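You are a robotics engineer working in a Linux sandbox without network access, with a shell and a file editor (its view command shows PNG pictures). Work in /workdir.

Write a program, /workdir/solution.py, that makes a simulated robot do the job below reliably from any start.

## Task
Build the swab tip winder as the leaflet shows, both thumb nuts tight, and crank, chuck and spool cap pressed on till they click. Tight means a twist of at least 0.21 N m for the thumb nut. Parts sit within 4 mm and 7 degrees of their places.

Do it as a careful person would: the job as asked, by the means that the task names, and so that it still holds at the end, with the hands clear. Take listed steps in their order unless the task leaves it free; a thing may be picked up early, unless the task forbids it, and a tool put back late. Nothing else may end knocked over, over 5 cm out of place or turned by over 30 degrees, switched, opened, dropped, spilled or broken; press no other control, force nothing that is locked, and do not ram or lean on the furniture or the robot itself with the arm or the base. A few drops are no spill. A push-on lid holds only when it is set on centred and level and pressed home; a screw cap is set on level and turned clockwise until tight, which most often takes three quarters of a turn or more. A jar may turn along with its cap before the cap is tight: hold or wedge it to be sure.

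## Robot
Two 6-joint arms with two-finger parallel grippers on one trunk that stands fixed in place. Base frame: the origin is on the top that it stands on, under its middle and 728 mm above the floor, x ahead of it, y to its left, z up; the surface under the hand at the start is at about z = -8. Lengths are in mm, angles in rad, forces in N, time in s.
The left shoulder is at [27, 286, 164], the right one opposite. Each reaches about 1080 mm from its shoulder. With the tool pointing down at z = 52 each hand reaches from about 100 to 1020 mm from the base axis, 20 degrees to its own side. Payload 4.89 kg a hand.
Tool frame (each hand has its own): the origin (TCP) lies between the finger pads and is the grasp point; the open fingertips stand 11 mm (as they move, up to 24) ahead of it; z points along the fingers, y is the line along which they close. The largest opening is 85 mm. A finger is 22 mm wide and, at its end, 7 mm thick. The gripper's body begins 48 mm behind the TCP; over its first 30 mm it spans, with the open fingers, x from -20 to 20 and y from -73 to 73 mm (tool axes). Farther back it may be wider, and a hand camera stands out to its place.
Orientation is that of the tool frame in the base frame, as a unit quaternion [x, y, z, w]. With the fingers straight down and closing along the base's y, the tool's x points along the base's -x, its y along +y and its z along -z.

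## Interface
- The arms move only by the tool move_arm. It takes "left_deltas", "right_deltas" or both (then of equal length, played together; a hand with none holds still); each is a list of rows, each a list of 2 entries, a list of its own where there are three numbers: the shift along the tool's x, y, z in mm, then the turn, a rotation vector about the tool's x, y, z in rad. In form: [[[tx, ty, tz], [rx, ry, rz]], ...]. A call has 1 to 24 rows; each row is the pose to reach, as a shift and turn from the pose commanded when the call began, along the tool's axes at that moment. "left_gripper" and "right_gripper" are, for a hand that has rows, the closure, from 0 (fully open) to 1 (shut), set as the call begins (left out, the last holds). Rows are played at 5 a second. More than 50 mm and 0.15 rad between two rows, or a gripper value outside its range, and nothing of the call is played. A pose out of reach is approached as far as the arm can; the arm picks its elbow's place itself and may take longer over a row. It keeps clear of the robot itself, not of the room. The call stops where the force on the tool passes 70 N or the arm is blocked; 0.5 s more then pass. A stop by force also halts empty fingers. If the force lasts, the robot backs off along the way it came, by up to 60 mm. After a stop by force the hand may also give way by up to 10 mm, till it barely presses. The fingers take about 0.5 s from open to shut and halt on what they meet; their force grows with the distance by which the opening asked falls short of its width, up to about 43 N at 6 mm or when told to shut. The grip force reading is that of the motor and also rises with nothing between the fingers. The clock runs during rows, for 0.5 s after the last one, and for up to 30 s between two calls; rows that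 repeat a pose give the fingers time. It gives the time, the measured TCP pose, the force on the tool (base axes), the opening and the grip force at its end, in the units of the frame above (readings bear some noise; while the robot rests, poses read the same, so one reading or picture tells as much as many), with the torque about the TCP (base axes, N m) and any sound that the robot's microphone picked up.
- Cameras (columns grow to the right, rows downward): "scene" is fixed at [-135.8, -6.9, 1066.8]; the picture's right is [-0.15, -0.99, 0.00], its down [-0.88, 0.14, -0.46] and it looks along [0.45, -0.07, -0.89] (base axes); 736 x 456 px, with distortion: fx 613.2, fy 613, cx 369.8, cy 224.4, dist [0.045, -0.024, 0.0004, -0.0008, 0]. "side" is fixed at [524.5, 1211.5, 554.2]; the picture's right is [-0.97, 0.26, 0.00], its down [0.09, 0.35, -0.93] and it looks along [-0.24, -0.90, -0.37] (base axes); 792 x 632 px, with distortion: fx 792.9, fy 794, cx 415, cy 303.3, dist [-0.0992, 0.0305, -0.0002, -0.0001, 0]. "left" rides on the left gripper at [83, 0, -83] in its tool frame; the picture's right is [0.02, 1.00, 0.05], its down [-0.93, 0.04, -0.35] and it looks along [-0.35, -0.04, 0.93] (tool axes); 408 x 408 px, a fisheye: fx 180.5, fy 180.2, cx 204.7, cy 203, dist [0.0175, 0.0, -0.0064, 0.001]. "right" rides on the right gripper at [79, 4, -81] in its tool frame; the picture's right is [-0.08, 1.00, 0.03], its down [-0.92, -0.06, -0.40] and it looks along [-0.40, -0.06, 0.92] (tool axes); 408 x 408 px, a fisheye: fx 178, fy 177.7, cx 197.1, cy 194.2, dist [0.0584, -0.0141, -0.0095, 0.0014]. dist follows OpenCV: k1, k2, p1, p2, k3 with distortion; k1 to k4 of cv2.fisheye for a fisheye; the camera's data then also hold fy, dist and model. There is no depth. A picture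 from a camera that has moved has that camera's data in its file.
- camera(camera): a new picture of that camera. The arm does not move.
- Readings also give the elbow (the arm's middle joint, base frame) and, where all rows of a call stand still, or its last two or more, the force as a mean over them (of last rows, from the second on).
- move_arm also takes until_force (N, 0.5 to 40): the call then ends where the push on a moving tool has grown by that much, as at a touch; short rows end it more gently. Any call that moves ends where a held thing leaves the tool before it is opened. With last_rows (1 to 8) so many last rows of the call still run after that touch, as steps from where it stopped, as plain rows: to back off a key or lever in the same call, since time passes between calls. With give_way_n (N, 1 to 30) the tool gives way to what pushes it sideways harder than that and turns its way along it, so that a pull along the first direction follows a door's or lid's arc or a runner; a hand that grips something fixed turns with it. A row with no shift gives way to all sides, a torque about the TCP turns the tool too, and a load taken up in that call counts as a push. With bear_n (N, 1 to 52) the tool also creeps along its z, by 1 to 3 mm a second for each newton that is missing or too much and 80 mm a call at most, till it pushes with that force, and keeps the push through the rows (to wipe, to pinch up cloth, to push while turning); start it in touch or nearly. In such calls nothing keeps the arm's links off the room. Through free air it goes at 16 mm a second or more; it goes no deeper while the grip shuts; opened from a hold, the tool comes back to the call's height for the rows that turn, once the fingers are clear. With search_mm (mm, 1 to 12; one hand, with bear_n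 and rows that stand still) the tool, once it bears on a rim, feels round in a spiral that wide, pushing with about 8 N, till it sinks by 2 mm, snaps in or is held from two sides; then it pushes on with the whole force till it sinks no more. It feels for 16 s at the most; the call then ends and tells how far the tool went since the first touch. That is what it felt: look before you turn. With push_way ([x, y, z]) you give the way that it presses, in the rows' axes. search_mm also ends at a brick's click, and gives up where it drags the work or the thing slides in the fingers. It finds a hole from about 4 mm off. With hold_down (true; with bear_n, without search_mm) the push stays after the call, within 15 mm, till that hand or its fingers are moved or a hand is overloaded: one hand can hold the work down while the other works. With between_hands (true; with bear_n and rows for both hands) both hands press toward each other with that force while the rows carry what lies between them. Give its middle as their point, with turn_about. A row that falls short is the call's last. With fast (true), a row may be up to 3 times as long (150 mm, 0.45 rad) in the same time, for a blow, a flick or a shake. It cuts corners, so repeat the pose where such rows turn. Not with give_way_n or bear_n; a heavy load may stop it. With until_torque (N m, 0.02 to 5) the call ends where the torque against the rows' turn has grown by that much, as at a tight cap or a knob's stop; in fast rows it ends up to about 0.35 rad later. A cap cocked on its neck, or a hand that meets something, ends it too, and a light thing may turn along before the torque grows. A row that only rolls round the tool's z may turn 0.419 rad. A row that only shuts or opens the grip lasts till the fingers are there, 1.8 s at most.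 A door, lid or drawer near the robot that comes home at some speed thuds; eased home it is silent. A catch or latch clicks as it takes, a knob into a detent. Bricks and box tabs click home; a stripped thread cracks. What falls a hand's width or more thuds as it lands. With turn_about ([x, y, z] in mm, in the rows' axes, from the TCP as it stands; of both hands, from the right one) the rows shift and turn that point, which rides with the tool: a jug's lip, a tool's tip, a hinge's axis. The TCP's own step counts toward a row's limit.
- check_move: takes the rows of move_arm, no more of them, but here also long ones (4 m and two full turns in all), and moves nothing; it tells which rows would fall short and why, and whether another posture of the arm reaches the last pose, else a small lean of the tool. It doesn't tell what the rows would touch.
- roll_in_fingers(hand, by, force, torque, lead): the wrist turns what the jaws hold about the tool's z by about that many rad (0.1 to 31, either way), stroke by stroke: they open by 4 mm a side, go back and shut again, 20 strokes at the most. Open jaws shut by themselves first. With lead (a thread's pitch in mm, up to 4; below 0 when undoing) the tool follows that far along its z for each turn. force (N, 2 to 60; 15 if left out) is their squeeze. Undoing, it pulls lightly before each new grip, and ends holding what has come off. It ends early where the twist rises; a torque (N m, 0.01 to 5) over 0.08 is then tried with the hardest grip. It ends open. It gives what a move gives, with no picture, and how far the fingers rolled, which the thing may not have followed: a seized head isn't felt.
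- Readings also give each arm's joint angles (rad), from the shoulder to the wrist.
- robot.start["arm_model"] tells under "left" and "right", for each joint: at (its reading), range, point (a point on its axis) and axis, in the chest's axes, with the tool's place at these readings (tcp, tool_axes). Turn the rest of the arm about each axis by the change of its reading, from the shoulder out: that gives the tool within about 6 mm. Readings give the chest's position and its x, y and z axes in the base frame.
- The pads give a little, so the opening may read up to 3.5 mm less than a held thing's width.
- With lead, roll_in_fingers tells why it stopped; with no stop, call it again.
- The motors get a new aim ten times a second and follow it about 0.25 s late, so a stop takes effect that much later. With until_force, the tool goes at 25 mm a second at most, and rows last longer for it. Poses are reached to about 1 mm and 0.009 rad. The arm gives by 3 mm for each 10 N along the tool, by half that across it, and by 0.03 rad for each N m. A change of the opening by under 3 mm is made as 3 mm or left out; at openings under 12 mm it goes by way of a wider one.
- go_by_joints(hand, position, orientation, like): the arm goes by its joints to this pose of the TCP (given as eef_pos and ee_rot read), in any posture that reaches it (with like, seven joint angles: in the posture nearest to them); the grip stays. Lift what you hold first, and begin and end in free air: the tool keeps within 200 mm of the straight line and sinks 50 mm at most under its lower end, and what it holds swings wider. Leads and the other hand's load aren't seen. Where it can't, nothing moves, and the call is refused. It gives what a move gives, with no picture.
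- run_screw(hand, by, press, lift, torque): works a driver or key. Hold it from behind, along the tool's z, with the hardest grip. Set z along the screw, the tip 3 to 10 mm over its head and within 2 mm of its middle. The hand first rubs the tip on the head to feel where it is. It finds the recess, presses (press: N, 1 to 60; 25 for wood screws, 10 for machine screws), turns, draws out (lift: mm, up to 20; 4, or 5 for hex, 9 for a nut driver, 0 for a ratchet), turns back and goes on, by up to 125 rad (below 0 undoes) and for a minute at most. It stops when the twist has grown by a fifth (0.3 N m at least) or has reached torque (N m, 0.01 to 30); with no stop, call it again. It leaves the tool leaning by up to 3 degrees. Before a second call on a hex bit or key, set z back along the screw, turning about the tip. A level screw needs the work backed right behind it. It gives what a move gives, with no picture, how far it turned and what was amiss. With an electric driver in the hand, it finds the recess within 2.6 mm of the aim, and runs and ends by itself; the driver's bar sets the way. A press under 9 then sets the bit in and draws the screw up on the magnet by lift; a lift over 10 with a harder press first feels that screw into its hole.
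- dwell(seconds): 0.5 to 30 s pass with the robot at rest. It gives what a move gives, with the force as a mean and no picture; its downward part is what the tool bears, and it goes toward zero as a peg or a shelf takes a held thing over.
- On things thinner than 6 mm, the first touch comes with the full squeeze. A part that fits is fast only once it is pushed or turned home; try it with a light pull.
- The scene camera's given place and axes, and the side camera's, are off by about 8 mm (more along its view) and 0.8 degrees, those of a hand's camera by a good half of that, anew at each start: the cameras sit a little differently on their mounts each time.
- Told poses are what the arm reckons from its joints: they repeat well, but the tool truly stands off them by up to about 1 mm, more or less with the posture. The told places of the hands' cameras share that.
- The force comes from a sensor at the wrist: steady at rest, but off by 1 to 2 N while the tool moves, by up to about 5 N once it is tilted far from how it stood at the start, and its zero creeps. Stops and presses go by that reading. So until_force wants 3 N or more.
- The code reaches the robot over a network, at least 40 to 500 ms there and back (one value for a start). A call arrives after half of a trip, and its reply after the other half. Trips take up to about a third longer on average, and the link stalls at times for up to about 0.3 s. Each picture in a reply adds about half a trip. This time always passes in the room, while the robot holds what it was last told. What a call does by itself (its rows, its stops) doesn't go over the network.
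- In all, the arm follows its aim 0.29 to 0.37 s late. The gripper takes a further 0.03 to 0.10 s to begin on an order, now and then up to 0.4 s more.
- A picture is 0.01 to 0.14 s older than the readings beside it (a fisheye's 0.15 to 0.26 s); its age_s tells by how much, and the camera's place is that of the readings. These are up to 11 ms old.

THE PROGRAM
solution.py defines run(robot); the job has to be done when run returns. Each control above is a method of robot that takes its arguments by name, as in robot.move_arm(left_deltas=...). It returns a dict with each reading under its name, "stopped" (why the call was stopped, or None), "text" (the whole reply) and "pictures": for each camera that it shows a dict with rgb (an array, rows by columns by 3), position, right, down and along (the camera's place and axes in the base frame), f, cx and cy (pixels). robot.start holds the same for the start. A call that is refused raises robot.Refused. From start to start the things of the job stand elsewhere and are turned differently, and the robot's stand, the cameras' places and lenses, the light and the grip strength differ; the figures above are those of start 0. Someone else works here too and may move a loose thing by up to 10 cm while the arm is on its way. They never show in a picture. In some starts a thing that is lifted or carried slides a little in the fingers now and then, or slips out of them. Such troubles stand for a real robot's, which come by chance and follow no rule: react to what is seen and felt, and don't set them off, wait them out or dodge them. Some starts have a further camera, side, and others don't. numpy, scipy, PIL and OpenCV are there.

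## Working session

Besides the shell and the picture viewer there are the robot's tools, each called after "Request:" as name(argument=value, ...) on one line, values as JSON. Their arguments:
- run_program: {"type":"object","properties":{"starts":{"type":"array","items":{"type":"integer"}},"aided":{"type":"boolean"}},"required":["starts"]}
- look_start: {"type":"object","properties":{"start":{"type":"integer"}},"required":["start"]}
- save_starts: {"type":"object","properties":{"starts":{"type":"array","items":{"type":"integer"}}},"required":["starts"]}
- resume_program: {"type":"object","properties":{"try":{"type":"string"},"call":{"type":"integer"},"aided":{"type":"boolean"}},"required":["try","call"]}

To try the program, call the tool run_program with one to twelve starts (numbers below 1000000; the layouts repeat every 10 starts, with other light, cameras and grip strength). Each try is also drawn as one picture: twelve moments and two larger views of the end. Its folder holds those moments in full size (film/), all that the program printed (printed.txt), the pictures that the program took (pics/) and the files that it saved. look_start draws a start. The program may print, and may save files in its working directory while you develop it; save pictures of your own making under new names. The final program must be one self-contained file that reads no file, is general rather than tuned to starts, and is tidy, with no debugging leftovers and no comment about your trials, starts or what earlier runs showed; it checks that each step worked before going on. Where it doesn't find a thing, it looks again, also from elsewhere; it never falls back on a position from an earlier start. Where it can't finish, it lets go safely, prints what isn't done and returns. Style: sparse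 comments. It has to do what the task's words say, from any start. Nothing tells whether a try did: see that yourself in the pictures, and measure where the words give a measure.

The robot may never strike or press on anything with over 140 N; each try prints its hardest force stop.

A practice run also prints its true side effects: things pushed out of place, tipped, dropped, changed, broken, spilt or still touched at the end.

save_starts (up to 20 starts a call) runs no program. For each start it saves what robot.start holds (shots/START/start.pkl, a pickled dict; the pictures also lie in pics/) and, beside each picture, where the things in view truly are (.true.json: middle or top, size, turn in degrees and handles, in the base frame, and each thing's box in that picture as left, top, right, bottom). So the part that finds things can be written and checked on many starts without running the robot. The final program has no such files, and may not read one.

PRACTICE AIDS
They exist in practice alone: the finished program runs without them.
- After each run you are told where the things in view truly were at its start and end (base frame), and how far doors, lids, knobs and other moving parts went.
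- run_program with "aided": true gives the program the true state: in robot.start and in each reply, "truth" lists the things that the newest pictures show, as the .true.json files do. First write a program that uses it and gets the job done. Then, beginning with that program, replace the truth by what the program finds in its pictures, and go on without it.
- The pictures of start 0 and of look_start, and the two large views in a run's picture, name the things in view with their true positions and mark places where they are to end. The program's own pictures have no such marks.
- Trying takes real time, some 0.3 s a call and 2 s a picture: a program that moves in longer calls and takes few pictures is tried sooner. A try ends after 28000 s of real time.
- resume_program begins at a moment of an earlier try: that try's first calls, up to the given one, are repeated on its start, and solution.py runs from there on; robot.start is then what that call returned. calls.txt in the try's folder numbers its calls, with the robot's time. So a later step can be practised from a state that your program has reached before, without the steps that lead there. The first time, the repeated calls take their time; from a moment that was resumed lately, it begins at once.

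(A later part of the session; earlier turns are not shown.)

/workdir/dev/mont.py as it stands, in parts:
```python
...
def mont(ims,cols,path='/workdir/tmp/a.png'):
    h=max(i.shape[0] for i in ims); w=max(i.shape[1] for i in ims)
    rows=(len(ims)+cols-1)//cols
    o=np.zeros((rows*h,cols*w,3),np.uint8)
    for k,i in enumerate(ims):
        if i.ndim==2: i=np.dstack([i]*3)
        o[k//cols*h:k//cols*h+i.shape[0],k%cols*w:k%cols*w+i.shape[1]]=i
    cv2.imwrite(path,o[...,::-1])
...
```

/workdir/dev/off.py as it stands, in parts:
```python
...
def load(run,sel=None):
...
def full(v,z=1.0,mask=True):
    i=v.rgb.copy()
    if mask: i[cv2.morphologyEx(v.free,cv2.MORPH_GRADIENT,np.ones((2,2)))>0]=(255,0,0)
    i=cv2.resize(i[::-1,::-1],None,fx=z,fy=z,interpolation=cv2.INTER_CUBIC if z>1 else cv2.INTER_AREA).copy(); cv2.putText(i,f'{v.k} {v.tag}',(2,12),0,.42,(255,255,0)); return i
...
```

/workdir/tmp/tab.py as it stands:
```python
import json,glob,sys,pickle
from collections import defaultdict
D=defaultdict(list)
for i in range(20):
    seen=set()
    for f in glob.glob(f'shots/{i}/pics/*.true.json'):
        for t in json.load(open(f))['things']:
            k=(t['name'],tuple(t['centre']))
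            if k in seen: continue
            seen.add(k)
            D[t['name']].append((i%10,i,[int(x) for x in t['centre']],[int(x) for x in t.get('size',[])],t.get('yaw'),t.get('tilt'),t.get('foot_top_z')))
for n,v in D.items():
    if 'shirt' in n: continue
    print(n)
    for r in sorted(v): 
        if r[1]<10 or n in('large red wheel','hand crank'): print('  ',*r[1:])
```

```bash
cd /workdir/dev; cat dbg.py off.py e5.py e6.py e7.py t9.py; ls /workdir /workdir/tmp
```

```text
import pickle, time
_SHOTS = []
_call = Rig.call
WALL = {}; T0 = time.time()
def _logged(self, name, **a):
    t0 = time.time(); o = _call(self, name, **a); WALL[name] = WALL.get(name, 0) + np.array([1, time.time() - t0])
    self.ncall = getattr(self, 'ncall', 0) + 1
    extra = [l for l in o['text'].split('\n') if not l.startswith(('time_s', 'left_', 'right_', 'chest', 'left joints', 'right joints', 'every row', 'pictures', 'head pan', 'taken'))]
    if extra or o['stopped']: print(f"   #{self.ncall} t={self.now['time_s']} {name}", *(f'{k}={v:.3g}' for k, v in a.items() if isinstance(v, (int, float))), '|', ' | '.join(e.split('; the commanded')[0].replace('the force on the tool changed by as much as was asked', 'touch') for e in extra))
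    if name == 'camera':
        h = a['camera']; p = dict(o['pictures'][h])
        p.update(hand=h, truth=o.get('truth'), tag=f"#{self.ncall} " + getattr(self, 'tag', ''), now={k: v for k, v in self.now.items() if k.startswith(('left_', 'right_'))}, bench=self.bench)
        if h in HANDS: p.update(told=self.mounts[h].told, fix=self.mounts[h].fix)
        _SHOTS.append(p)
    return o
Rig.call = _logged
def dump(**extra):
    print('wall', round(time.time() - T0), 'cpu', round(time.process_time()), {k: v.round().tolist() for k, v in WALL.items()})
    pickle.dump(_SHOTS, open('shots.pkl', 'wb')); pickle.dump(extra, open('extra.pkl', 'wb'))
np.set_printoptions(precision=2, suppress=True, linewidth=160)
import glob,pickle,sys,time
for f in sorted(glob.glob('/workdir/dev/src/[a-z]_*.py')): exec(compile(open(f).read(),f,'exec'))
from mont import mont
np.set_printoptions(precision=2, suppress=True, linewidth=160)
class Fake:
    class Refused(Exception): pass
    def __init__(s,S): s.start=pickle.load(open('/workdir/shots/0/start.pkl','rb'))
    def camera(s,camera): return dict(s.cur['now'],pictures={camera:s.cur},text='',stopped=None)
def load(run,sel=None):
    d=glob.glob(f'/workdir/runs/{run[0]:03d}_start{run[1]}' if isinstance(run,tuple) else f'/workdir/runs/{run:03d}_*')[0]
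    S=pickle.load(open(d+'/shots.pkl','rb')); X=pickle.load(open(d+'/extra.pkl','rb'))
    fk=Fake(S); rig=Rig(fk); V=[]
    for h in HANDS:
        ss=[s for s in S if s['hand']==h]
        if ss: rig.mounts[h].told=ss[-1]['told']; rig.mounts[h].count=10**6; rig.mounts[h].fix=ss[-1]['fix']
    for k,s in enumerate(S):
        if s['hand'] not in HANDS or (sel and not sel(k,s)): continue
        fk.cur=s; v=rig.look(s['hand']); v.tag=s['tag']; v.truth=s['truth']; v.k=k; v.now=s['now']; V.append(v)
    rig.bench=S[-1]['bench']
    return rig,V,X
def crop(v,c,half,n=300,pts=None,gamma=.75,text=None):
    c=np.asarray(c,float); a=unit(c-v.eye); r=unit(np.cross(a,EZ)); d=np.cross(a,r)
    u,w=np.meshgrid(np.linspace(-half,half,n),np.linspace(-half,half,n))
    i=sample(v.rgb,v.project(c+u[...,None]*r+w[...,None]*d),cv2.INTER_CUBIC)
    i=(255*(i/255)**gamma).astype(np.uint8)
    if pts is not None and len(pts):
        fr=sample(v.free,v.project(pts))>.99
        q=pts-v.eye; q=q/(q@a)[:,None]*norm(c-v.eye)
        for x,y,f in zip((q@r/half+1)/2*(n-1),(q@d/half+1)/2*(n-1),fr): cv2.circle(i,(int(x*16),int(y*16)),11,(0,255,0) if f else (255,0,255),-1,cv2.LINE_AA,4)
    if text: cv2.putText(i,text,(2,12),0,.42,(0,0,0),3); cv2.putText(i,text,(2,12),0,.42,(255,255,0))
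    return i
def over(v,shape,T,s,n=300,text=None,half=None):
    M=scaled(T,s)
    return crop(v,apply(M,shape.middle),half or norm(shape.hull-shape.middle).max()+6,n,apply(M,shape.edges(apply(inv(M),v.eye))[0]),text=text)
def full(v,z=1.0,mask=True):
    i=v.rgb.copy()
    if mask: i[cv2.morphologyEx(v.free,cv2.MORPH_GRADIENT,np.ones((2,2)))>0]=(255,0,0)
    i=cv2.resize(i[::-1,::-1],None,fx=z,fy=z,interpolation=cv2.INTER_CUBIC if z>1 else cv2.INTER_AREA).copy(); cv2.putText(i,f'{v.k} {v.tag}',(2,12),0,.42,(255,255,0)); return i
import json
def truth_of(st):
    out={}
    for i in (st%10,st%10+10):
        for f in glob.glob(f'/workdir/shots/{i}/pics/*.true.json'):
            for t in json.load(open(f))['things']:
                if max(t.get('size',[999]))<215: out[(t['name'],tuple(t['centre']))]=t
    return list(out.values())

def bench_of(rig,X):
    b=Bench(rig); b.scale=X['scale']; b.plates=X['plates']; b.parks={h:[q for q in PARKS if rig.arm_gap(h,q)[0]>3] for h in HANDS}; b.lay_ground(); return b
def run(robot):
    rig=Rig(robot); b=Bench(rig)
    try:
        b.find_plate(); print(rig.bench[:3,3],b.scale)
        for h in HANDS:
            rig.tag='cal'; t=time.process_time()
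            v,share=b.calibrate(h); T=b.plates[h]
            print(h,len(v),round(share,2),T[:3,3],np.degrees(rotvec(T)),round(b.scale,4),rig.mounts[h].fix[:3,3],np.degrees(rotvec(rig.mounts[h].fix)),time.process_time()-t,rig.now['time_s'])
            print('   per view',[ (fit_edges([w],PLATE,T,b.scale,(3,3,3,0,0,0,0),(2,1.5))[0]-T)[:3,3].round(1).tolist() for w in v])
        rig.tag='survey'
        for h,spots in (('right',[(200,0),(400,-100),(330,-260),(330,-420),(150,-170),(140,190),(220,320)]),('left',[(330,420),(330,260),(400,100),(150,170),(140,-190),(220,-320)])):
            for x,y in spots:
                C=[]
                for yaw in np.arange(-PI,PI,.3):
                    T=b.aim(h,np.array([x,y,0.]),235,yaw,PI/2,-.2); q=joints_for(h,T)
                    if q is not None and rig.arm_gap(h,q)[0]>12 and max(rig.arm_gap(h,q,rig.balls(OTHER[h],p))[0] for p in PARKS[:7])>12: C.append((np.abs(q-rig.joints(h)).max(),T))
                if not C: print('no view',h,x,y); continue
                T=min(C,key=lambda c:c[0])[1]
                try:
                    b.make_way(h,[T]); rig.travel(h,T,b.ground); rig.look(h)
                except Failed as e: print(e,x,y)
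            rig.travel(h,tool_pose(h,PARKS[0]),b.ground)
        things={}
        for s in _SHOTS:
            for t in s['truth']:
                if max(t.get('size',[999]))<215: things[(t['name'],tuple(np.round(np.array(t['centre'])/10)))]=t
        for t in sorted(things.values(),key=lambda t:t['centre'][1]):
            c=np.array(t['centre']); rig.tag=t['name']; best=[]
            for h in HANDS:
                C=[]
                for yaw in np.arange(-PI,PI,.4):
                  for d,el,lean in ((150,.75,.8),(135,1.05,.7),(150,1.2,.4),(190,1.2,0)):
                    T=b.aim(h,c,d,yaw,el,lean); T=raised(T,max(0,15-b.ground.gap(apply(T,hand_points(85))))); q=joints_for(h,T)
                    if q is not None and rig.arm_gap(h,q)[0]>12 and max(rig.arm_gap(h,q,rig.balls(OTHER[h],p))[0] for p in PARKS[:7])>12: C.append((q[5],h,T)); break
                if len(C)>len(best): best=sorted(C,key=lambda c:c[0])
            if not best: print('no view',t); continue
            C=[best[int(k*(len(best)-1))] for k in (.1,.5,.9)]; h=C[0][1]
            try:
                b.make_way(h,[c[2] for c in C])
                for _,h,T in C: rig.travel(h,T,b.ground); rig.look(h)
            except Failed as e: print(e,t)
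    finally:
        dump(plates=b.plates,scale=b.scale,fix={h:rig.mounts[h].fix for h in HANDS})


def truth_parts(b, robot):
    K={k.name:k for k,*_ in STEPS}; things={}
    for tr in [robot.start['truth']]+[s['truth'] for s in _SHOTS]:
        for t in tr:
            if t['name'] in K: things[(t['name'],tuple(np.round(np.array(t['centre'])/10)))]=t
    for t in things.values():
        k=K[t['name']]; up=k.rests[-1] if k is CRANK else tilts(t['tilt'])[0]
        T=resting(k,b.scale,up,np.radians(t['yaw']),t['centre']); T=pose(t['centre']-apply(T,b.scale*k.shape.middle))@T
        b.parts.append(Part(k,T)); b.parts[-1].t=t

def true_of(rig,kind,near):
    c=[t for t in _SHOTS[-1]['truth'] if t['name']==kind.name]
    if not c: return None
    t=min(c,key=lambda t:norm(t['centre']-near)); return t['centre'],t['tilt'],t['yaw'],t['foot_top_z']

def inspect(b,hand,part,first=None,search=False):
    rig=b.rig; kind=part.kind; views=[]; mid=apply(part.pose,b.scale*kind.shape.middle)
    P=b.viewpoints(hand,mid,3 if search else 2,first); b.make_way(hand,P)
    for T in P: rig.travel(hand,T,b.relief(),width=85); views.append(rig.look(hand))
    if search:
        C=[]
        for up in (kind.rests[-2:] if kind is CRANK and part.pose[2,2]<.5 else [part.pose[2,:3]]):
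            for yaw in (np.arange(0,6.28,.26) if kind is not BRIDGE else heading(part.pose[:3,0])+np.array([0,PI])):
                T=resting(kind,b.scale,up,yaw,mid); T=pose(mid-apply(T,b.scale*kind.shape.middle))@T
                C.append(fit_edges(views,kind.shape,T,b.scale,(2,2,2,0,0,.2,0),(5,3,2)))
        part.pose=max(C,key=lambda c:c[2])[0]
    return views

def refit(b,part,views):
    up=part.pose[2,2]>.999; r=0 if up else .05
    part.pose,_,share=fit_edges(views,part.kind.shape,part.pose,b.scale,(3,3,3,r,r,0 if up and part.kind.is_round else .1,0))
    return share

def run(robot):
    rig=Rig(robot); b=Bench(rig)
    try:
        b.find_plate()
        for h in HANDS: b.calibrate(h)
        b.lay_ground(); rig.call('camera',camera='scene'); truth_parts(b,robot); print(len(b.parts),b.scale,[b.plates[h][:3,3] for h in HANDS])
        s=b.scale; seen=set(); SIDE=s>.94
        for kind,seat,meet,fit in STEPS:
            part=[p for p in b.parts if p.kind is kind and not p.seated][0]; rig.tag=kind.name; print('==',kind.name,'#',rig.ncall,rig.now['time_s'])
            steep=0.01 if fit!='slide' else 1.0
            for n in range(5):
                try:
                    S=rig.bench@pose(s*np.array(seat),(0,0,PI*(kind is CRANK)))
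                    if part.pose[2,2]<.999 or not kind.is_round:
                        mid=apply(part.pose,s*kind.shape.middle)
                        refit(b,part,inspect(b,'left' if mid[1]<0 and mid[0]<330 else 'right',part,search=True))
                    m=plan(b,part,S,steep); h=m.hand; G=inv(part.pose)@m.pick
                    views=inspect(b,h,part,raised(m.pick,30)); refit(b,part,views)
                    b.make_way(h,[m.pick,raised(m.pick,80),m.place])
                    rig.travel(h,raised(part.pose@G,30),b.relief(),width=m.grip.width+10); views.append(rig.look(h)); share=refit(b,part,views)
                    P0=part.pose; part.pose=fit_edges(views[-1:],kind.shape,part.pose,s,(1,1,0,0,0,0,0),(2,1.5))[0]
                    mid=apply(part.pose,s*kind.shape.middle)
                    print(h,'slant',round(np.degrees(m.grip.slant)),'fit',mid,round(share,2),'last',(part.pose-P0)[:2,3],'true',true_of(rig,kind,mid))
                    pick=part.pose@G; rig.settle(h,raised(pick,30)); rig.line(h,pick,until_force=6); e=inv(pick)@rig.tool(h); rig.settle(h,pick)
                    rig.grip(h,0); e2=inv(pick)@rig.tool(h); print(' pick err',e[:3,3],np.degrees(rotvec(e)),e2[:3,3],'width',rig.now[h+'_grip_width'],round(m.grip.width,1),rig.now[h+'_gripper_force'],rig.force(h))
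                    def inhand(H):
                        v=rig.look(h); T,_,sh=fit_edges([v],kind.shape,v.tool@H,s,(2,2,0,0,0,0 if kind.is_round else .03,0),(4,2.5,1.5),axes=v.tool[:3,:3]); D=inv(v.tool)@T
                        return v,(D-H)[:3,3],np.degrees(rotvec(D@inv(H))),round(sh,2)
                    H=inv(m.grip.tool); print(' held',*inhand(H)[1:])
                    load=apply(H,s*kind.shape.hull[::5]); rel=b.relief(part)
                    rig.line(h,raised(rig.tool(h),20),step=8,hold=0)
                    if SIDE and m.final and kind.name not in seen:
                        seen.add(kind.name); o=OTHER[h]; sg=1 if h=='left' else -1
                        rig.travel(h,downward((370,40*sg,250),sg*PI/2-sg*.5),rel,load)
                        c=apply(rig.tool(h)@H,s*kind.shape.middle); rig.tag='side '+kind.name
                        for d,el in ((180,-.1),(135,-.5)):
                            rig.travel(o,b.aim(o,c,d,sg*(PI/2-.3),el,1.1),rel,width=85); rig.look(o); _SHOTS[-1]['part']=rig.tool(h)@H
                        rig.tag=kind.name; rig.travel(o,tool_pose(o,PARKS[0]),rel)
                    if not m.final:
                        rig.travel(h,raised(m.place,8),rel,load); print(' held',*inhand(H)[1:])
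                        rig.line(h,raised(m.place,-3),step=1.5,until_force=3); print(' staged',(rig.tool(h)-m.place)[:3,3],rig.force(h))
                        rig.grip(h,m.grip.width+10); rig.line(h,raised(m.place,50)); rig.look(h); part.pose=m.place@H; mid=apply(part.pose,s*kind.shape.middle); print(' at',mid,true_of(rig,kind,mid))
                        continue
                    L=inv(rig.bench)@m.place; up=s*(meet-seat[2])
                    rig.travel(h,raised(b.plates[h]@L,up+4),rel,load); v,*r=inhand(H); print(' held',*r)
                    P,_,sh=fit_edges([v],PLATE,b.plates[h],s,(2,2,0,0,0,0,0),(3,2,1.5)); print(' plate shift',(P-b.plates[h])[:3,3],round(sh,2))
                    goal=P@L; rig.settle(h,raised(goal,up+3)); f0=rig.force(h)
                    def st(w): print(' ',w,(rig.tool(h)-goal)[:3,3],rig.force(h)-f0,rig.now[h+'_moment'])
                    rig.line(h,raised(goal,-3),step=2.5,until_force=5); st('down')
                    if (rig.tool(h)-goal)[2,3]>2.5 and (fit=='slide' or (rig.tool(h)-goal)[2,3]>up-2):
                        rig.play(h,[rig.tool(h)]*3,bear_n=10,search_mm=3,push_way=(-rig.tool(h)[2,:3]).tolist()); st('search')
                    if fit=='screw':
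                        for k in range(5):
                            o=rig.call('roll_in_fingers',hand=h,by=25,force=20,torque=.3,lead=1.5); st('roll'); rig.look(h); print(true_of(rig,kind,goal[:3,3]))
                            if 'twist' in o['text'] or 'tight' in o['text']: break
                    if fit=='click':
                        for F in (15,30,45): rig.play(h,[rig.tool(h)]*8,bear_n=F); st('press')
                    rig.grip(h,m.grip.width+10); rig.line(h,raised(goal,up+10)); rig.look(h)
                    part.pose=S; part.seated=True; mid=apply(S,s*kind.shape.middle); print(' seat',mid,true_of(rig,kind,mid)); break
                except Failed as e:
                    print('failed',e); rig.line(h,raised(rig.tool(h),40),width=85); rig.look(h); t=[t for t in _SHOTS[-1]['truth'] if t['name']==kind.name]
                    if not t: raise
                    t=min(t,key=lambda t:norm(t['centre']-rig.tool(h)[:3,3])); print(t)
                    T=resting(kind,s,tilts(t['tilt'])[0],np.radians(t['yaw']),t['centre']); part.pose=pose(t['centre']-apply(T,s*kind.shape.middle))@T
    except Failed as e: print('FAILED',e)
    finally:
        dump(plates=b.plates,scale=b.scale,fix={h:rig.mounts[h].fix for h in HANDS})


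def run(robot):
    rig=Rig(robot); b=Bench(rig)
    try:
        b.find_plate(); h='left'; b.calibrate(h); b.lay_ground(); s=b.scale; P=b.plates[h]
        G=downward(apply(P,(30*s,0,80)),heading(P[:3,0])); rig.travel(h,G,b.ground); rig.line(h,G)
        def mv(rows,**k): return rig.call('move_arm',left_deltas=rows,**k)
        def err(w): e=inv(G)@rig.tool(h); print(w,e[:3,3],np.degrees(rotvec(e)))
        Z=[[0,0,0],[0,0,0]]
        for k in range(3): mv([Z]); err('hold')
        for d in ([20,0,0],[20,0,0],[-20,0,0],[-20,0,0],[0,0,-20],[0,0,-20],[1,0,0],[1,0,0],[.1,0,0],[.1,0,0]): mv([[d,[0,0,0]],Z,Z]); err(d)
        o=mv([[[0,0,-45*k],[0,0,0]] for k in range(1,20)]); print([l for l in o['text'].split('\n') if 'reach' in l]); z=rig.tool(h)[2,3]; mv([[[0,0,20],[0,0,0]]]); print('after',rig.tool(h)[2,3]-z)
        rig.line(h,G); rig.line(h,G); err('back')
        # leaning press with push_way
        U=downward(apply(P,(40*s,5,35)),heading(P[:3,0])+PI,-.4); rig.travel(h,raised(U,40),b.ground,width=0); rig.line(h,U); f=rig.force(h)
        rig.play(h,[rig.tool(h)]*12,bear_n=6,push_way=(-rig.tool(h)[2,:3]).tolist()); print('push_way',(rig.tool(h)-U)[:3,3],rig.force(h)-f)
        mv([Z,Z]); print('then',(rig.tool(h)-U)[:3,3],rig.force(h)-f)
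        rig.line(h,raised(U,50),width=30)
        # twist and drag the plate by a stud
        U=downward(apply(P,(85*s,-25*s,45)),heading(P[:3,0])); rig.travel(h,raised(U,40),b.ground); rig.line(h,U); rig.grip(h,0)
        for k in range(4): rig.line(h,rig.tool(h)@pose((0,3,0)),step=1); print('side',rig.force(h),rig.now['left_moment'])
        for k in range(4): rig.line(h,rig.tool(h)@pose((3,0,0)),step=1); print('along',rig.force(h),rig.now['left_moment'])
        rig.grip(h,30); rig.line(h,raised(rig.tool(h),60))
    except Failed as e: print('FAILED',e)
    finally:
        dump()
from off import *
for st in (1,8):
    rig,V,X=load((8,st)); b=Bench(rig); b.scale=X['scale']; b.plates=X['plates']; b.lay_ground()
    K={k.name:k for k,*_ in STEPS}
    for t in truth_of(st):
        k=K.get(t['name'])
        if not k: continue
        up=k.rests[-1] if k is CRANK else tilts(t['tilt'])[0]
        T=resting(k,b.scale,up,np.radians(t['yaw']),t['centre']); T=pose(t['centre']-apply(T,b.scale*k.shape.middle))@T
        b.parts.append(Part(k,T))
    for kind,seat,meet,fit in STEPS:
        p=[p for p in b.parts if p.kind is kind and not p.seated][0]; S=rig.bench@pose(b.scale*np.array(seat))
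        for _ in range(4):
            t0=time.time()
            try: m=plan(b,p,S,0.01 if fit!='slide' else 1.0)
            except Failed as e: print(e); break
            print(st,kind.name,len(grips(kind,b.scale)),m.hand,'w',round(m.grip.width),'slant',round(np.degrees(m.grip.slant)),m.grip.line[:,2],'leans',[round(np.degrees(np.arcsin(T[2,0]))) for T in (m.pick,m.place)],m.final,round(time.time()-t0,1))
            p.pose=m.place@inv(m.grip.tool)
            if m.final: break
        p.pose=S; p.seated=True
/workdir:
dev
pics
runs
shots
solution.py
start0
tmp

/workdir/tmp:
a.png
b.png
sc0.png
sc1.png
sc2.png
tab.py
```

```bash
cd /workdir; python3 tmp/tab.py; cat runs/011_start22/printed.txt
```

```text
large red wheel
   0 [342, 198, 32] [53, 53, 58] -13.0 0 [3.0, 61.0]
   10 [342, 198, 32] [53, 53, 58] -13.0 0 [3.0, 61.0]
   1 [49, 139, 11] [53, 53, 57] 142.0 125 [-34.0, 57.0]
   11 [49, 139, 11] [53, 53, 57] 142.0 125 [-34.0, 57.0]
   2 [113, 85, 19] [52, 52, 57] 133.0 0 [-10.0, 47.0]
   12 [113, 85, 19] [52, 52, 57] 133.0 0 [-10.0, 47.0]
   3 [226, 159, 33] [54, 54, 58] -35.0 0 [4.0, 62.0]
   13 [226, 159, 33] [54, 54, 58] -35.0 0 [4.0, 62.0]
   4 [259, 233, 36] [53, 53, 58] -167.0 0 [7.0, 65.0]
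   14 [259, 233, 36] [53, 53, 58] -167.0 0 [7.0, 65.0]
   5 [175, 103, 32] [52, 52, 57] 156.0 0 [4.0, 61.0]
   15 [175, 103, 32] [52, 52, 57] 156.0 0 [4.0, 61.0]
   6 [73, 102, 11] [55, 55, 60] 100.0 126 [-33.0, 54.0]
   16 [73, 102, 11] [55, 55, 60] 100.0 126 [-33.0, 54.0]
   7 [130, 141, 35] [54, 54, 59] 102.0 0 [5.0, 65.0]
   17 [130, 141, 35] [54, 54, 59] 102.0 0 [5.0, 65.0]
   8 [94, 125, 27] [55, 55, 60] -76.0 57 [-16.0, 71.0]
   18 [94, 125, 27] [55, 55, 60] -76.0 57 [-16.0, 71.0]
   9 [161, 121, 37] [54, 54, 59] 82.0 0 [8.0, 67.0]
   19 [161, 121, 37] [54, 54, 59] 82.0 0 [8.0, 67.0]
yellow idler wheel
   0 [349, 20, 11] [41, 41, 15] -39.0 0 [3.0, 18.0]
   1 [199, 115, 12] [40, 40, 15] -15.0 0 [4.0, 19.0]
   2 [299, 144, 9] [40, 40, 15] -27.0 0 [2.0, 16.0]
   3 [278, 18, 11] [41, 41, 15] -179.0 0 [4.0, 19.0]
   4 [404, 225, 11] [41, 41, 15] 64.0 0 [4.0, 19.0]
   5 [350, -41, 9] [40, 40, 15] 74.0 0 [1.0, 16.0]
   6 [254, 136, 11] [43, 43, 16] 3.0 0 [3.0, 19.0]
   7 [264, 160, 10] [42, 42, 16] 11.0 0 [3.0, 18.0]
   8 [238, 140, 16] [42, 42, 16] -139.0 0 [8.0, 24.0]
   9 [124, 26, 10] [42, 42, 16] 15.0 32 [-8.0, 28.0]
small blue wheel
   0 [144, 310, 21] [25, 25, 58] 9.0 0 [-8.0, 50.0]
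   1 [133, 214, 36] [24, 24, 57] 154.0 0 [7.0, 64.0]
   2 [188, 205, 30] [24, 24, 57] 20.0 0 [2.0, 58.0]
   3 [1, 127, 22] [25, 25, 58] 14.0 0 [-8.0, 51.0]
   4 [174, 245, 21] [25, 25, 58] -118.0 0 [-8.0, 50.0]
   5 [75, 60, 19] [24, 24, 57] 92.0 0 [-10.0, 47.0]
   6 [118, 163, 33] [26, 26, 60] -31.0 0 [3.0, 64.0]
   7 [110, 216, 35] [25, 25, 59] 47.0 0 [5.0, 65.0]
   8 [104, 198, 38] [25, 25, 60] 104.0 0 [8.0, 68.0]
   9 [138, 196, 37] [25, 25, 59] -176.0 0 [8.0, 67.0]
spacer sleeve
   0 [265, 440, 2] [17, 16, 21] -149.0 0 [-8.0, 13.0]
   0 [424, 248, 14] [17, 16, 21] 37.0 0 [3.0, 24.0]
   1 [189, 353, 3] [17, 16, 21] 36.0 0 [-7.0, 14.0]
   1 [296, 239, 15] [17, 16, 21] 20.0 0 [4.0, 25.0]
   2 [101, 227, 12] [17, 16, 20] 19.0 0 [2.0, 22.0]
   2 [212, 331, 1] [17, 16, 20] 170.0 0 [-10.0, 11.0]
   3 [124, 297, 3] [17, 16, 21] 126.0 0 [-8.0, 13.0]
   3 [167, 307, 3] [17, 16, 21] -127.0 0 [-8.0, 13.0]
   4 [329, 447, 3] [17, 16, 21] 17.0 0 [-8.0, 13.0]
   4 [366, 422, 3] [17, 16, 21] -160.0 0 [-8.0, 13.0]
   5 [78, 212, 0] [17, 16, 20] -39.0 0 [-10.0, 11.0]
   5 [242, 344, 0] [17, 16, 20] -16.0 0 [-10.0, 11.0]
   6 [209, 194, 14] [18, 17, 22] 34.0 0 [3.0, 25.0]
   6 [232, 338, 2] [18, 17, 22] -45.0 0 [-9.0, 13.0]
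   7 [155, 220, 13] [17, 17, 21] -66.0 0 [3.0, 24.0]
   7 [272, 223, 13] [17, 17, 21] 4.0 0 [3.0, 24.0]
   8 [104, 298, 19] [18, 17, 22] -9.0 0 [8.0, 29.0]
   8 [174, 336, 7] [18, 17, 22] -162.0 0 [-4.0, 18.0]
   9 [166, 345, 1] [18, 17, 21] 6.0 90 [-10.0, 12.0]
   9 [249, 336, 15] [18, 17, 21] 146.0 0 [5.0, 26.0]
bridge bar
   0 [328, 369, 17] [198, 27, 6] 165.0 0 [15.0, 20.0]
   1 [208, 295, 18] [195, 26, 6] -172.0 0 [16.0, 21.0]
   2 [226, 269, 16] [194, 26, 6] -165.0 0 [13.0, 18.0]
   3 [149, 245, 18] [199, 27, 6] -164.0 0 [15.0, 21.0]
   4 [366, 360, 18] [198, 27, 6] -7.0 0 [15.0, 21.0]
   5 [225, 259, 15] [193, 26, 6] -166.0 0 [12.0, 18.0]
   6 [236, 281, 18] [206, 28, 6] -179.0 0 [15.0, 21.0]
   7 [183, 307, 17] [202, 27, 6] -162.0 0 [14.0, 20.0]
   8 [221, 282, 23] [204, 27, 6] -160.0 0 [20.0, 26.0]
   9 [205, 282, 19] [202, 27, 6] -161.0 0 [16.0, 22.0]
cotton spool
   0 [347, -175, 23] [46, 43, 40] -160.0 0 [3.0, 43.0]
   1 [409, -332, 24] [45, 43, 39] -137.0 0 [4.0, 44.0]
   2 [445, -192, 21] [45, 42, 39] 99.0 0 [2.0, 41.0]
   3 [397, -228, 24] [46, 44, 40] 165.0 0 [4.0, 44.0]
   4 [307, -374, 12] [46, 44, 40] -9.0 0 [-8.0, 32.0]
   5 [427, -232, 21] [45, 42, 39] 170.0 0 [1.0, 40.0]
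   6 [374, -174, 24] [47, 45, 42] -166.0 0 [3.0, 45.0]
   7 [252, -428, 19] [47, 44, 41] -162.0 23 [-10.0, 47.0]
   8 [396, -191, 28] [47, 45, 41] 111.0 0 [8.0, 49.0]
   9 [459, -207, 25] [47, 44, 41] -68.0 0 [5.0, 46.0]
guide post
   0 [255, -272, 41] [17, 17, 70] 11.0 0 [6.0, 76.0]
   1 [304, -333, 41] [17, 17, 68] -98.0 0 [7.0, 76.0]
   2 [377, -342, 38] [17, 17, 68] -76.0 0 [4.0, 72.0]
   3 [308, -383, 42] [17, 17, 70] -87.0 0 [7.0, 76.0]
   4 [237, -274, 41] [17, 17, 70] 14.0 0 [7.0, 76.0]
   5 [347, -360, 38] [17, 17, 68] -79.0 0 [4.0, 72.0]
   6 [336, -382, 42] [18, 18, 72] -81.0 0 [6.0, 79.0]
   7 [323, -314, 38] [17, 17, 71] -117.0 0 [3.0, 73.0]
   8 [312, -374, 47] [18, 18, 72] 8.0 0 [11.0, 82.0]
   9 [365, -354, 43] [18, 18, 71] -76.0 0 [8.0, 79.0]
wetting cup
   0 [147, -168, 20] [34, 34, 34] -99.0 0 [3.0, 37.0]
   1 [216, -243, 21] [34, 34, 34] -26.0 0 [4.0, 38.0]
   2 [229, -240, 18] [34, 34, 34] -108.0 0 [2.0, 35.0]
   3 [116, -302, 10] [34, 34, 34] 53.0 0 [-8.0, 27.0]
   4 [193, -112, 21] [34, 34, 34] 27.0 0 [4.0, 38.0]
   5 [184, -335, 7] [33, 33, 33] -24.0 0 [-10.0, 24.0]
   6 [191, -318, 21] [36, 36, 36] -148.0 0 [3.0, 39.0]
   7 [125, -276, 8] [35, 35, 35] -113.0 0 [-9.0, 26.0]
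   8 [135, -271, 14] [35, 35, 35] 158.0 0 [-4.0, 31.0]
   9 [281, -352, 22] [35, 35, 35] -84.0 0 [5.0, 40.0]
thumb nut
   0 [216, -167, 10] [29, 27, 13] 61.0 0 [3.0, 17.0]
   0 [390, -82, 10] [29, 27, 13] -112.0 0 [3.0, 17.0]
   1 [103, -277, 0] [28, 27, 13] -109.0 0 [-7.0, 6.0]
   1 [278, -300, 11] [28, 27, 13] -55.0 0 [4.0, 17.0]
   2 [313, -311, 8] [28, 27, 13] 125.0 0 [2.0, 15.0]
   2 [456, -293, 8] [28, 27, 13] 170.0 0 [2.0, 15.0]
   3 [196, -277, 11] [29, 27, 13] -86.0 0 [4.0, 17.0]
   3 [364, -369, 11] [29, 27, 13] 61.0 0 [4.0, 17.0]
   4 [91, -171, -1] [29, 27, 13] -104.0 0 [-8.0, 6.0]
   4 [330, -306, 10] [29, 27, 13] 173.0 0 [4.0, 17.0]
   5 [136, -232, -3] [28, 26, 13] 163.0 0 [-10.0, 3.0]
   5 [284, -330, 8] [28, 26, 13] 105.0 0 [1.0, 14.0]
   6 [262, -204, 10] [30, 28, 14] -26.0 0 [3.0, 17.0]
   6 [269, -267, 10] [30, 28, 14] 67.0 0 [3.0, 17.0]
   7 [221, -355, 9] [29, 28, 14] 163.0 0 [3.0, 16.0]
   7 [426, -248, 9] [29, 28, 14] -137.0 0 [3.0, 16.0]
   8 [154, -332, 5] [29, 28, 14] -104.0 22 [-8.0, 19.0]
   8 [452, -398, 15] [29, 28, 14] -18.0 0 [8.0, 22.0]
   9 [164, -312, 0] [29, 28, 14] -47.0 0 [-7.0, 7.0]
   9 [427, -384, 12] [29, 28, 14] -135.0 0 [5.0, 18.0]
hand crank
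   0 [319, -334, 9] [52, 23, 37] -125.0 68 [-9.0, 26.0]
   10 [319, -334, 9] [52, 23, 37] -125.0 68 [-9.0, 26.0]
   1 [281, -210, 13] [51, 23, 37] 82.0 91 [-2.0, 28.0]
   11 [281, -210, 13] [51, 23, 37] 82.0 91 [-2.0, 28.0]
   2 [293, -200, 10] [51, 22, 36] 25.0 91 [-5.0, 25.0]
   12 [293, -200, 10] [51, 22, 36] 25.0 91 [-5.0, 25.0]
   3 [253, -297, 13] [52, 23, 37] 110.0 91 [-2.0, 28.0]
   13 [253, -297, 13] [52, 23, 37] 110.0 91 [-2.0, 28.0]
   4 [241, -210, 14] [52, 23, 37] -136.0 92 [0.0, 28.0]
   14 [241, -210, 14] [52, 23, 37] -136.0 92 [0.0, 28.0]
   5 [197, -434, -1] [51, 22, 36] -34.0 91 [-16.0, 14.0]
   15 [197, -434, -1] [51, 22, 36] -34.0 91 [-16.0, 14.0]
   6 [260, -435, 13] [54, 24, 39] -85.0 91 [-3.0, 29.0]
   16 [260, -435, 13] [54, 24, 39] -85.0 91 [-3.0, 29.0]
   7 [387, -315, 12] [53, 23, 38] 148.0 91 [-4.0, 27.0]
   17 [387, -315, 12] [53, 23, 38] 148.0 91 [-4.0, 27.0]
   8 [365, -473, 5] [53, 24, 38] -130.0 91 [-10.0, 21.0]
   18 [365, -473, 5] [53, 24, 38] -130.0 91 [-10.0, 21.0]
   9 [478, -346, 14] [53, 23, 38] -109.0 91 [-2.0, 30.0]
   19 [478, -346, 14] [53, 23, 38] -109.0 91 [-2.0, 30.0]
brass chuck
   0 [132, -241, 12] [17, 17, 27] -6.0 90 [3.0, 20.0]
   1 [201, -301, 13] [17, 17, 26] 139.0 90 [4.0, 21.0]
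   2 [209, -339, -1] [17, 17, 26] -47.0 90 [-10.0, 7.0]
   3 [176, -372, 12] [17, 17, 27] -163.0 90 [4.0, 21.0]
   4 [101, -100, 1] [17, 17, 27] -45.0 90 [-8.0, 9.0]
   5 [272, -282, 10] [17, 17, 26] -167.0 90 [1.0, 18.0]
   6 [146, -247, 0] [18, 18, 28] -19.0 90 [-9.0, 9.0]
   7 [247, -247, 11] [17, 17, 27] -170.0 90 [1.0, 21.0]
   8 [262, -377, 17] [18, 18, 27] 176.0 90 [7.0, 27.0]
   9 [229, -357, 13] [18, 18, 27] -175.0 90 [5.0, 22.0]
orange spool cap
   0 [140, -115, 10] [21, 21, 14] 69.0 0 [3.0, 17.0]
   1 [366, -152, 11] [21, 21, 14] 164.0 0 [4.0, 18.0]
   2 [273, -399, 9] [20, 20, 14] 75.0 0 [2.0, 16.0]
   3 [184, -434, 11] [21, 21, 14] -31.0 0 [4.0, 18.0]
   4 [366, -177, 11] [21, 21, 14] 76.0 0 [4.0, 18.0]
   5 [414, -141, 8] [20, 20, 14] 45.0 0 [1.0, 15.0]
   6 [222, -437, 11] [22, 22, 15] -154.0 0 [3.0, 18.0]
   7 [97, -188, -2] [21, 21, 15] 153.0 0 [-9.0, 5.0]
   8 [314, -317, 15] [22, 22, 15] 25.0 0 [8.0, 23.0]
   9 [226, -424, 0] [21, 21, 15] -17.0 0 [-7.0, 8.0]
tip winder leaflet
   0 [492, -374, 124] [420, 193, 265] -96.0 0 [-8.0, 257.0]
   1 [564, -319, 126] [420, 193, 265] -79.0 0 [-7.0, 258.0]
   2 [657, -334, 123] [420, 193, 265] -74.0 0 [-10.0, 256.0]
   4 [487, -380, 125] [420, 193, 265] -100.0 0 [-8.0, 258.0]
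   5 [631, -397, 123] [420, 193, 265] -80.0 0 [-10.0, 256.0]
   6 [607, -343, 124] [420, 193, 265] -86.0 0 [-9.0, 257.0]
   8 [600, -385, 129] [420, 193, 265] -83.0 0 [-4.0, 261.0]
   9 [649, -358, 126] [420, 193, 265] -74.0 0 [-7.0, 258.0]
cream assembly board
   3 [229, -77, 5] [746, 268, 25] -75.0 0 [-8.0, 17.0]
   7 [249, -28, 4] [757, 272, 25] -78.0 0 [-9.0, 16.0]
hold [ 0.18 -0.55  0.2 ] [-0.02  0.16 -0.21]
hold [ 0.18 -0.55  0.2 ] [-0.02  0.16 -0.21]
hold [ 0.18 -0.55  0.2 ] [-0.02  0.16 -0.21]
[20, 0, 0] [-0.11 -1.03  0.4 ] [-0.02  0.16 -0.21]
[20, 0, 0] [-0.06 -0.81  0.4 ] [-0.02  0.16 -0.21]
[-20, 0, 0] [ 0.18 -0.55  0.1 ] [-0.02  0.16 -0.21]
[-20, 0, 0] [ 0.23 -0.74  0.1 ] [-0.02  0.16 -0.21]
[0, 0, -20] [ 0.11 -0.67  0.  ] [-0.02  0.16 -0.21]
[0, 0, -20] [ 0.11 -0.67  0.2 ] [-0.02  0.16 -0.21]
[1, 0, 0] [ 0.21 -0.64  0.2 ] [-0.02  0.16 -0.21]
[1, 0, 0] [ 0.21 -0.64  0.2 ] [-0.02  0.16 -0.21]
[0.1, 0, 0] [ 0.21 -0.64  0.2 ] [-0.02  0.16 -0.21]
[0.1, 0, 0] [ 0.21 -0.64  0.2 ] [-0.02  0.16 -0.21]
   #40 t=58.5 move_arm | left hand out of reach, approached as far as the arm can: row 12 (row 12: joint 3 at its end (1 is at the shoulder); short by 21.0 mm and 0.0 rad)
['left hand out of reach, approached as far as the arm can: row 12 (row 12: joint 3 at its end (1 is at the shoulder); short by 21.0 mm and 0.0 rad)']
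after -20.5
back [-0.38  0.45 -0.4 ] [-0.3 -0.2  0.2]
push_way [-0.25  0.02 -9.01] [-0.4  0.   3.5]
then [-0.25  0.02 -9.01] [-0.4  0.4  3.7]
side [-10.3   0.1   4.2] [-0.02, 0.08, 0.02]
side [-11.3  -2.6   3.5] [0.0, 0.05, 0.04]
side [-9.7 -4.7  2.8] [-0.02, 0.03, 0.03]
side [-6.9 -5.8  0.7] [-0.02, 0.05, 0.03]
along [ -1.  -10.3   0. ] [-0.15, 0.03, 0.03]
along [ 2.1 -9.9  0.3] [-0.19, 0.01, -0.03]
along [  1.8 -12.9   0.4] [-0.19, -0.01, -0.03]
along [  1.  -11.3   0.3] [-0.11, -0.06, -0.02]
wall 96 cpu 1 {'move_arm': [54.0, 91.0], 'camera': [9.0, 4.0]}
```

```bash
cd /workdir/dev; cat mont.py v1.py v2.py v3.py v4.py sub.py; cat > v5.py <<'E'
from off import *
run=eval(sys.argv[1]); tag=sys.argv[2]
rig,V,X=load(run,lambda k,s:tag in s['tag'])
print(len(V))
mont([full(v,0.95) for v in V[:int(sys.argv[3]) if len(sys.argv)>3 else 12]],4)
E
python3 v5.py "(8,8)" survey; tail -30 ../runs/008_start8/printed.txt
```

```text
import pickle,cv2,numpy as np,sys
def mont(ims,cols,path='/workdir/tmp/a.png'):
    h=max(i.shape[0] for i in ims); w=max(i.shape[1] for i in ims)
    rows=(len(ims)+cols-1)//cols
    o=np.zeros((rows*h,cols*w,3),np.uint8)
    for k,i in enumerate(ims):
        if i.ndim==2: i=np.dstack([i]*3)
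        o[k//cols*h:k//cols*h+i.shape[0],k%cols*w:k%cols*w+i.shape[1]]=i
    cv2.imwrite(path,o[...,::-1])
if __name__=='__main__':
    S=pickle.load(open(sys.argv[1],'rb')); sel=eval(sys.argv[2]); z=float(sys.argv[3]); cols=int(sys.argv[4])
    ims=[]
    for k in sel:
        i=cv2.resize(S[k]['rgb'][::-1,::-1],None,fx=z,fy=z,interpolation=cv2.INTER_CUBIC if z>1 else cv2.INTER_AREA).copy()
        cv2.putText(i,f"{k} {S[k].get('tag','')}",(2,14),0,.5,(255,255,0)); ims.append(i)
    mont(ims,cols)
from off import *
run=eval(sys.argv[1]); a,b_=int(sys.argv[2]),int(sys.argv[3])
rig,V,X=load(run,lambda k,s:a<=k<b_)
mont([full(v,float(sys.argv[4]) if len(sys.argv)>4 else 1.1) for v in V],int(sys.argv[5]) if len(sys.argv)>5 else 4)
from off import *
rig,V,X=load((10,4),lambda k,s:'side' in s['tag'])
S=pickle.load(open('../runs/010_start4/shots.pkl','rb')); K={k.name:k for k,*_ in STEPS}
ims=[]; V=[v for v in V if 'part' in S[v.k]]
for a,b in zip(V[::2],V[1::2]):
    k=K[a.tag.split('side ')[1]]; T=S[a.k]['part']
    for v in (a,b): v.free[:]=1
    T2,_,sh=fit_edges([a,b],k.shape,T,.955,(2,2,2,.03,.03,0,0),(3,2,1.5)); print(k.name,(T2-T)[:3,3],sh)
    ims+=[over(v,k.shape,T2,.955,380,half=40) for v in (a,b)]
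mont(ims,5)
from off import *
ims=[]
for st in (4,2):
    rig,V,X=load((10,st),lambda k,s:s['hand'] in HANDS and s['now'][s['hand']+'_gripper_force']>20)
    for v in V:
        a=unit(apply(v.tool,(0,0,15))-v.eye); r=-v.tool[:3,1]; d=np.cross(a,r); u,w=np.meshgrid(np.linspace(-40,40,190),np.linspace(-40,40,190))
        i=sample(v.rgb,v.project(apply(v.tool,(0,0,15))+u[...,None]*r+w[...,None]*d),cv2.INTER_CUBIC); i=(255*(i/255)**.7).astype(np.uint8)
        cv2.putText(i,v.tag[:22],(2,12),0,.42,(255,255,0)); ims.append(i)
mont(ims,10)
from off import *
ims=[]
for st in (4,2):
    rig,V,X=load((10,st))
    for name,dz,half,key in (('hand crank',0,30,lambda v,c:norm(v.eye-c)),('large red wheel',24,14,lambda v,c:norm(v.eye-c)*(2-unit(v.eye-c)[2])),('thumb nut',0,22,lambda v,c:norm(v.eye-c)*(.3+unit(v.eye-c)[2]))):
        C=[]
        for v in V:
            for t in v.truth:
                c=np.array(t['centre'])+(0,0,dz)
                if t['name']==name and sample(v.free,v.project(c[None]))[0]>.9: C.append((key(v,c),v,c))
        for _,v,c in sorted(C,key=lambda c:c[0])[:6]: ims.append(crop(v,c,half,300,text=v.tag,gamma=.55))
mont(ims,6)
def sub(f,a,b,n=1):
    s=open(f).read(); assert s.count(a)>=1,(f,a); assert n==0 or s.count(a)==n,(f,a,s.count(a)); open(f,'w').write(s.replace(a,b))
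13
[220.33 -54.61  22.14] 1.0029380821590546
left 8 0.9 [222.35 -54.2   29.05] [  0.04  -0.06 -81.92] 0.99 [-3.65  0.81 -3.01] [-0.45  0.34  0.15] 0.39472271999999997 40.0
   per view [[0.1, 0.0, 0.0], [0.0, 0.0, 0.0], [-0.0, 0.1, -0.0], [0.0, 0.1, 0.2], [0.1, -0.3, -0.2], [-0.1, 0.1, 0.1], [-0.1, -0.1, 0.0], [-0.1, 0.2, -0.1]]
right 8 0.92 [221.61 -54.72  28.7 ] [ -0.1   -0.06 -81.82] 0.9802 [-2.13  2.71 -1.36] [-0.2   0.07 -0.37] 0.4549199399999999 74.6
   per view [[0.1, -0.0, 0.1], [0.1, -0.1, 0.0], [0.0, -0.0, 0.1], [-0.1, -0.1, 0.1], [-0.0, 0.3, 0.1], [0.1, -0.0, -0.2], [0.1, -0.0, 0.0], [-0.3, -0.0, -0.1]]
```

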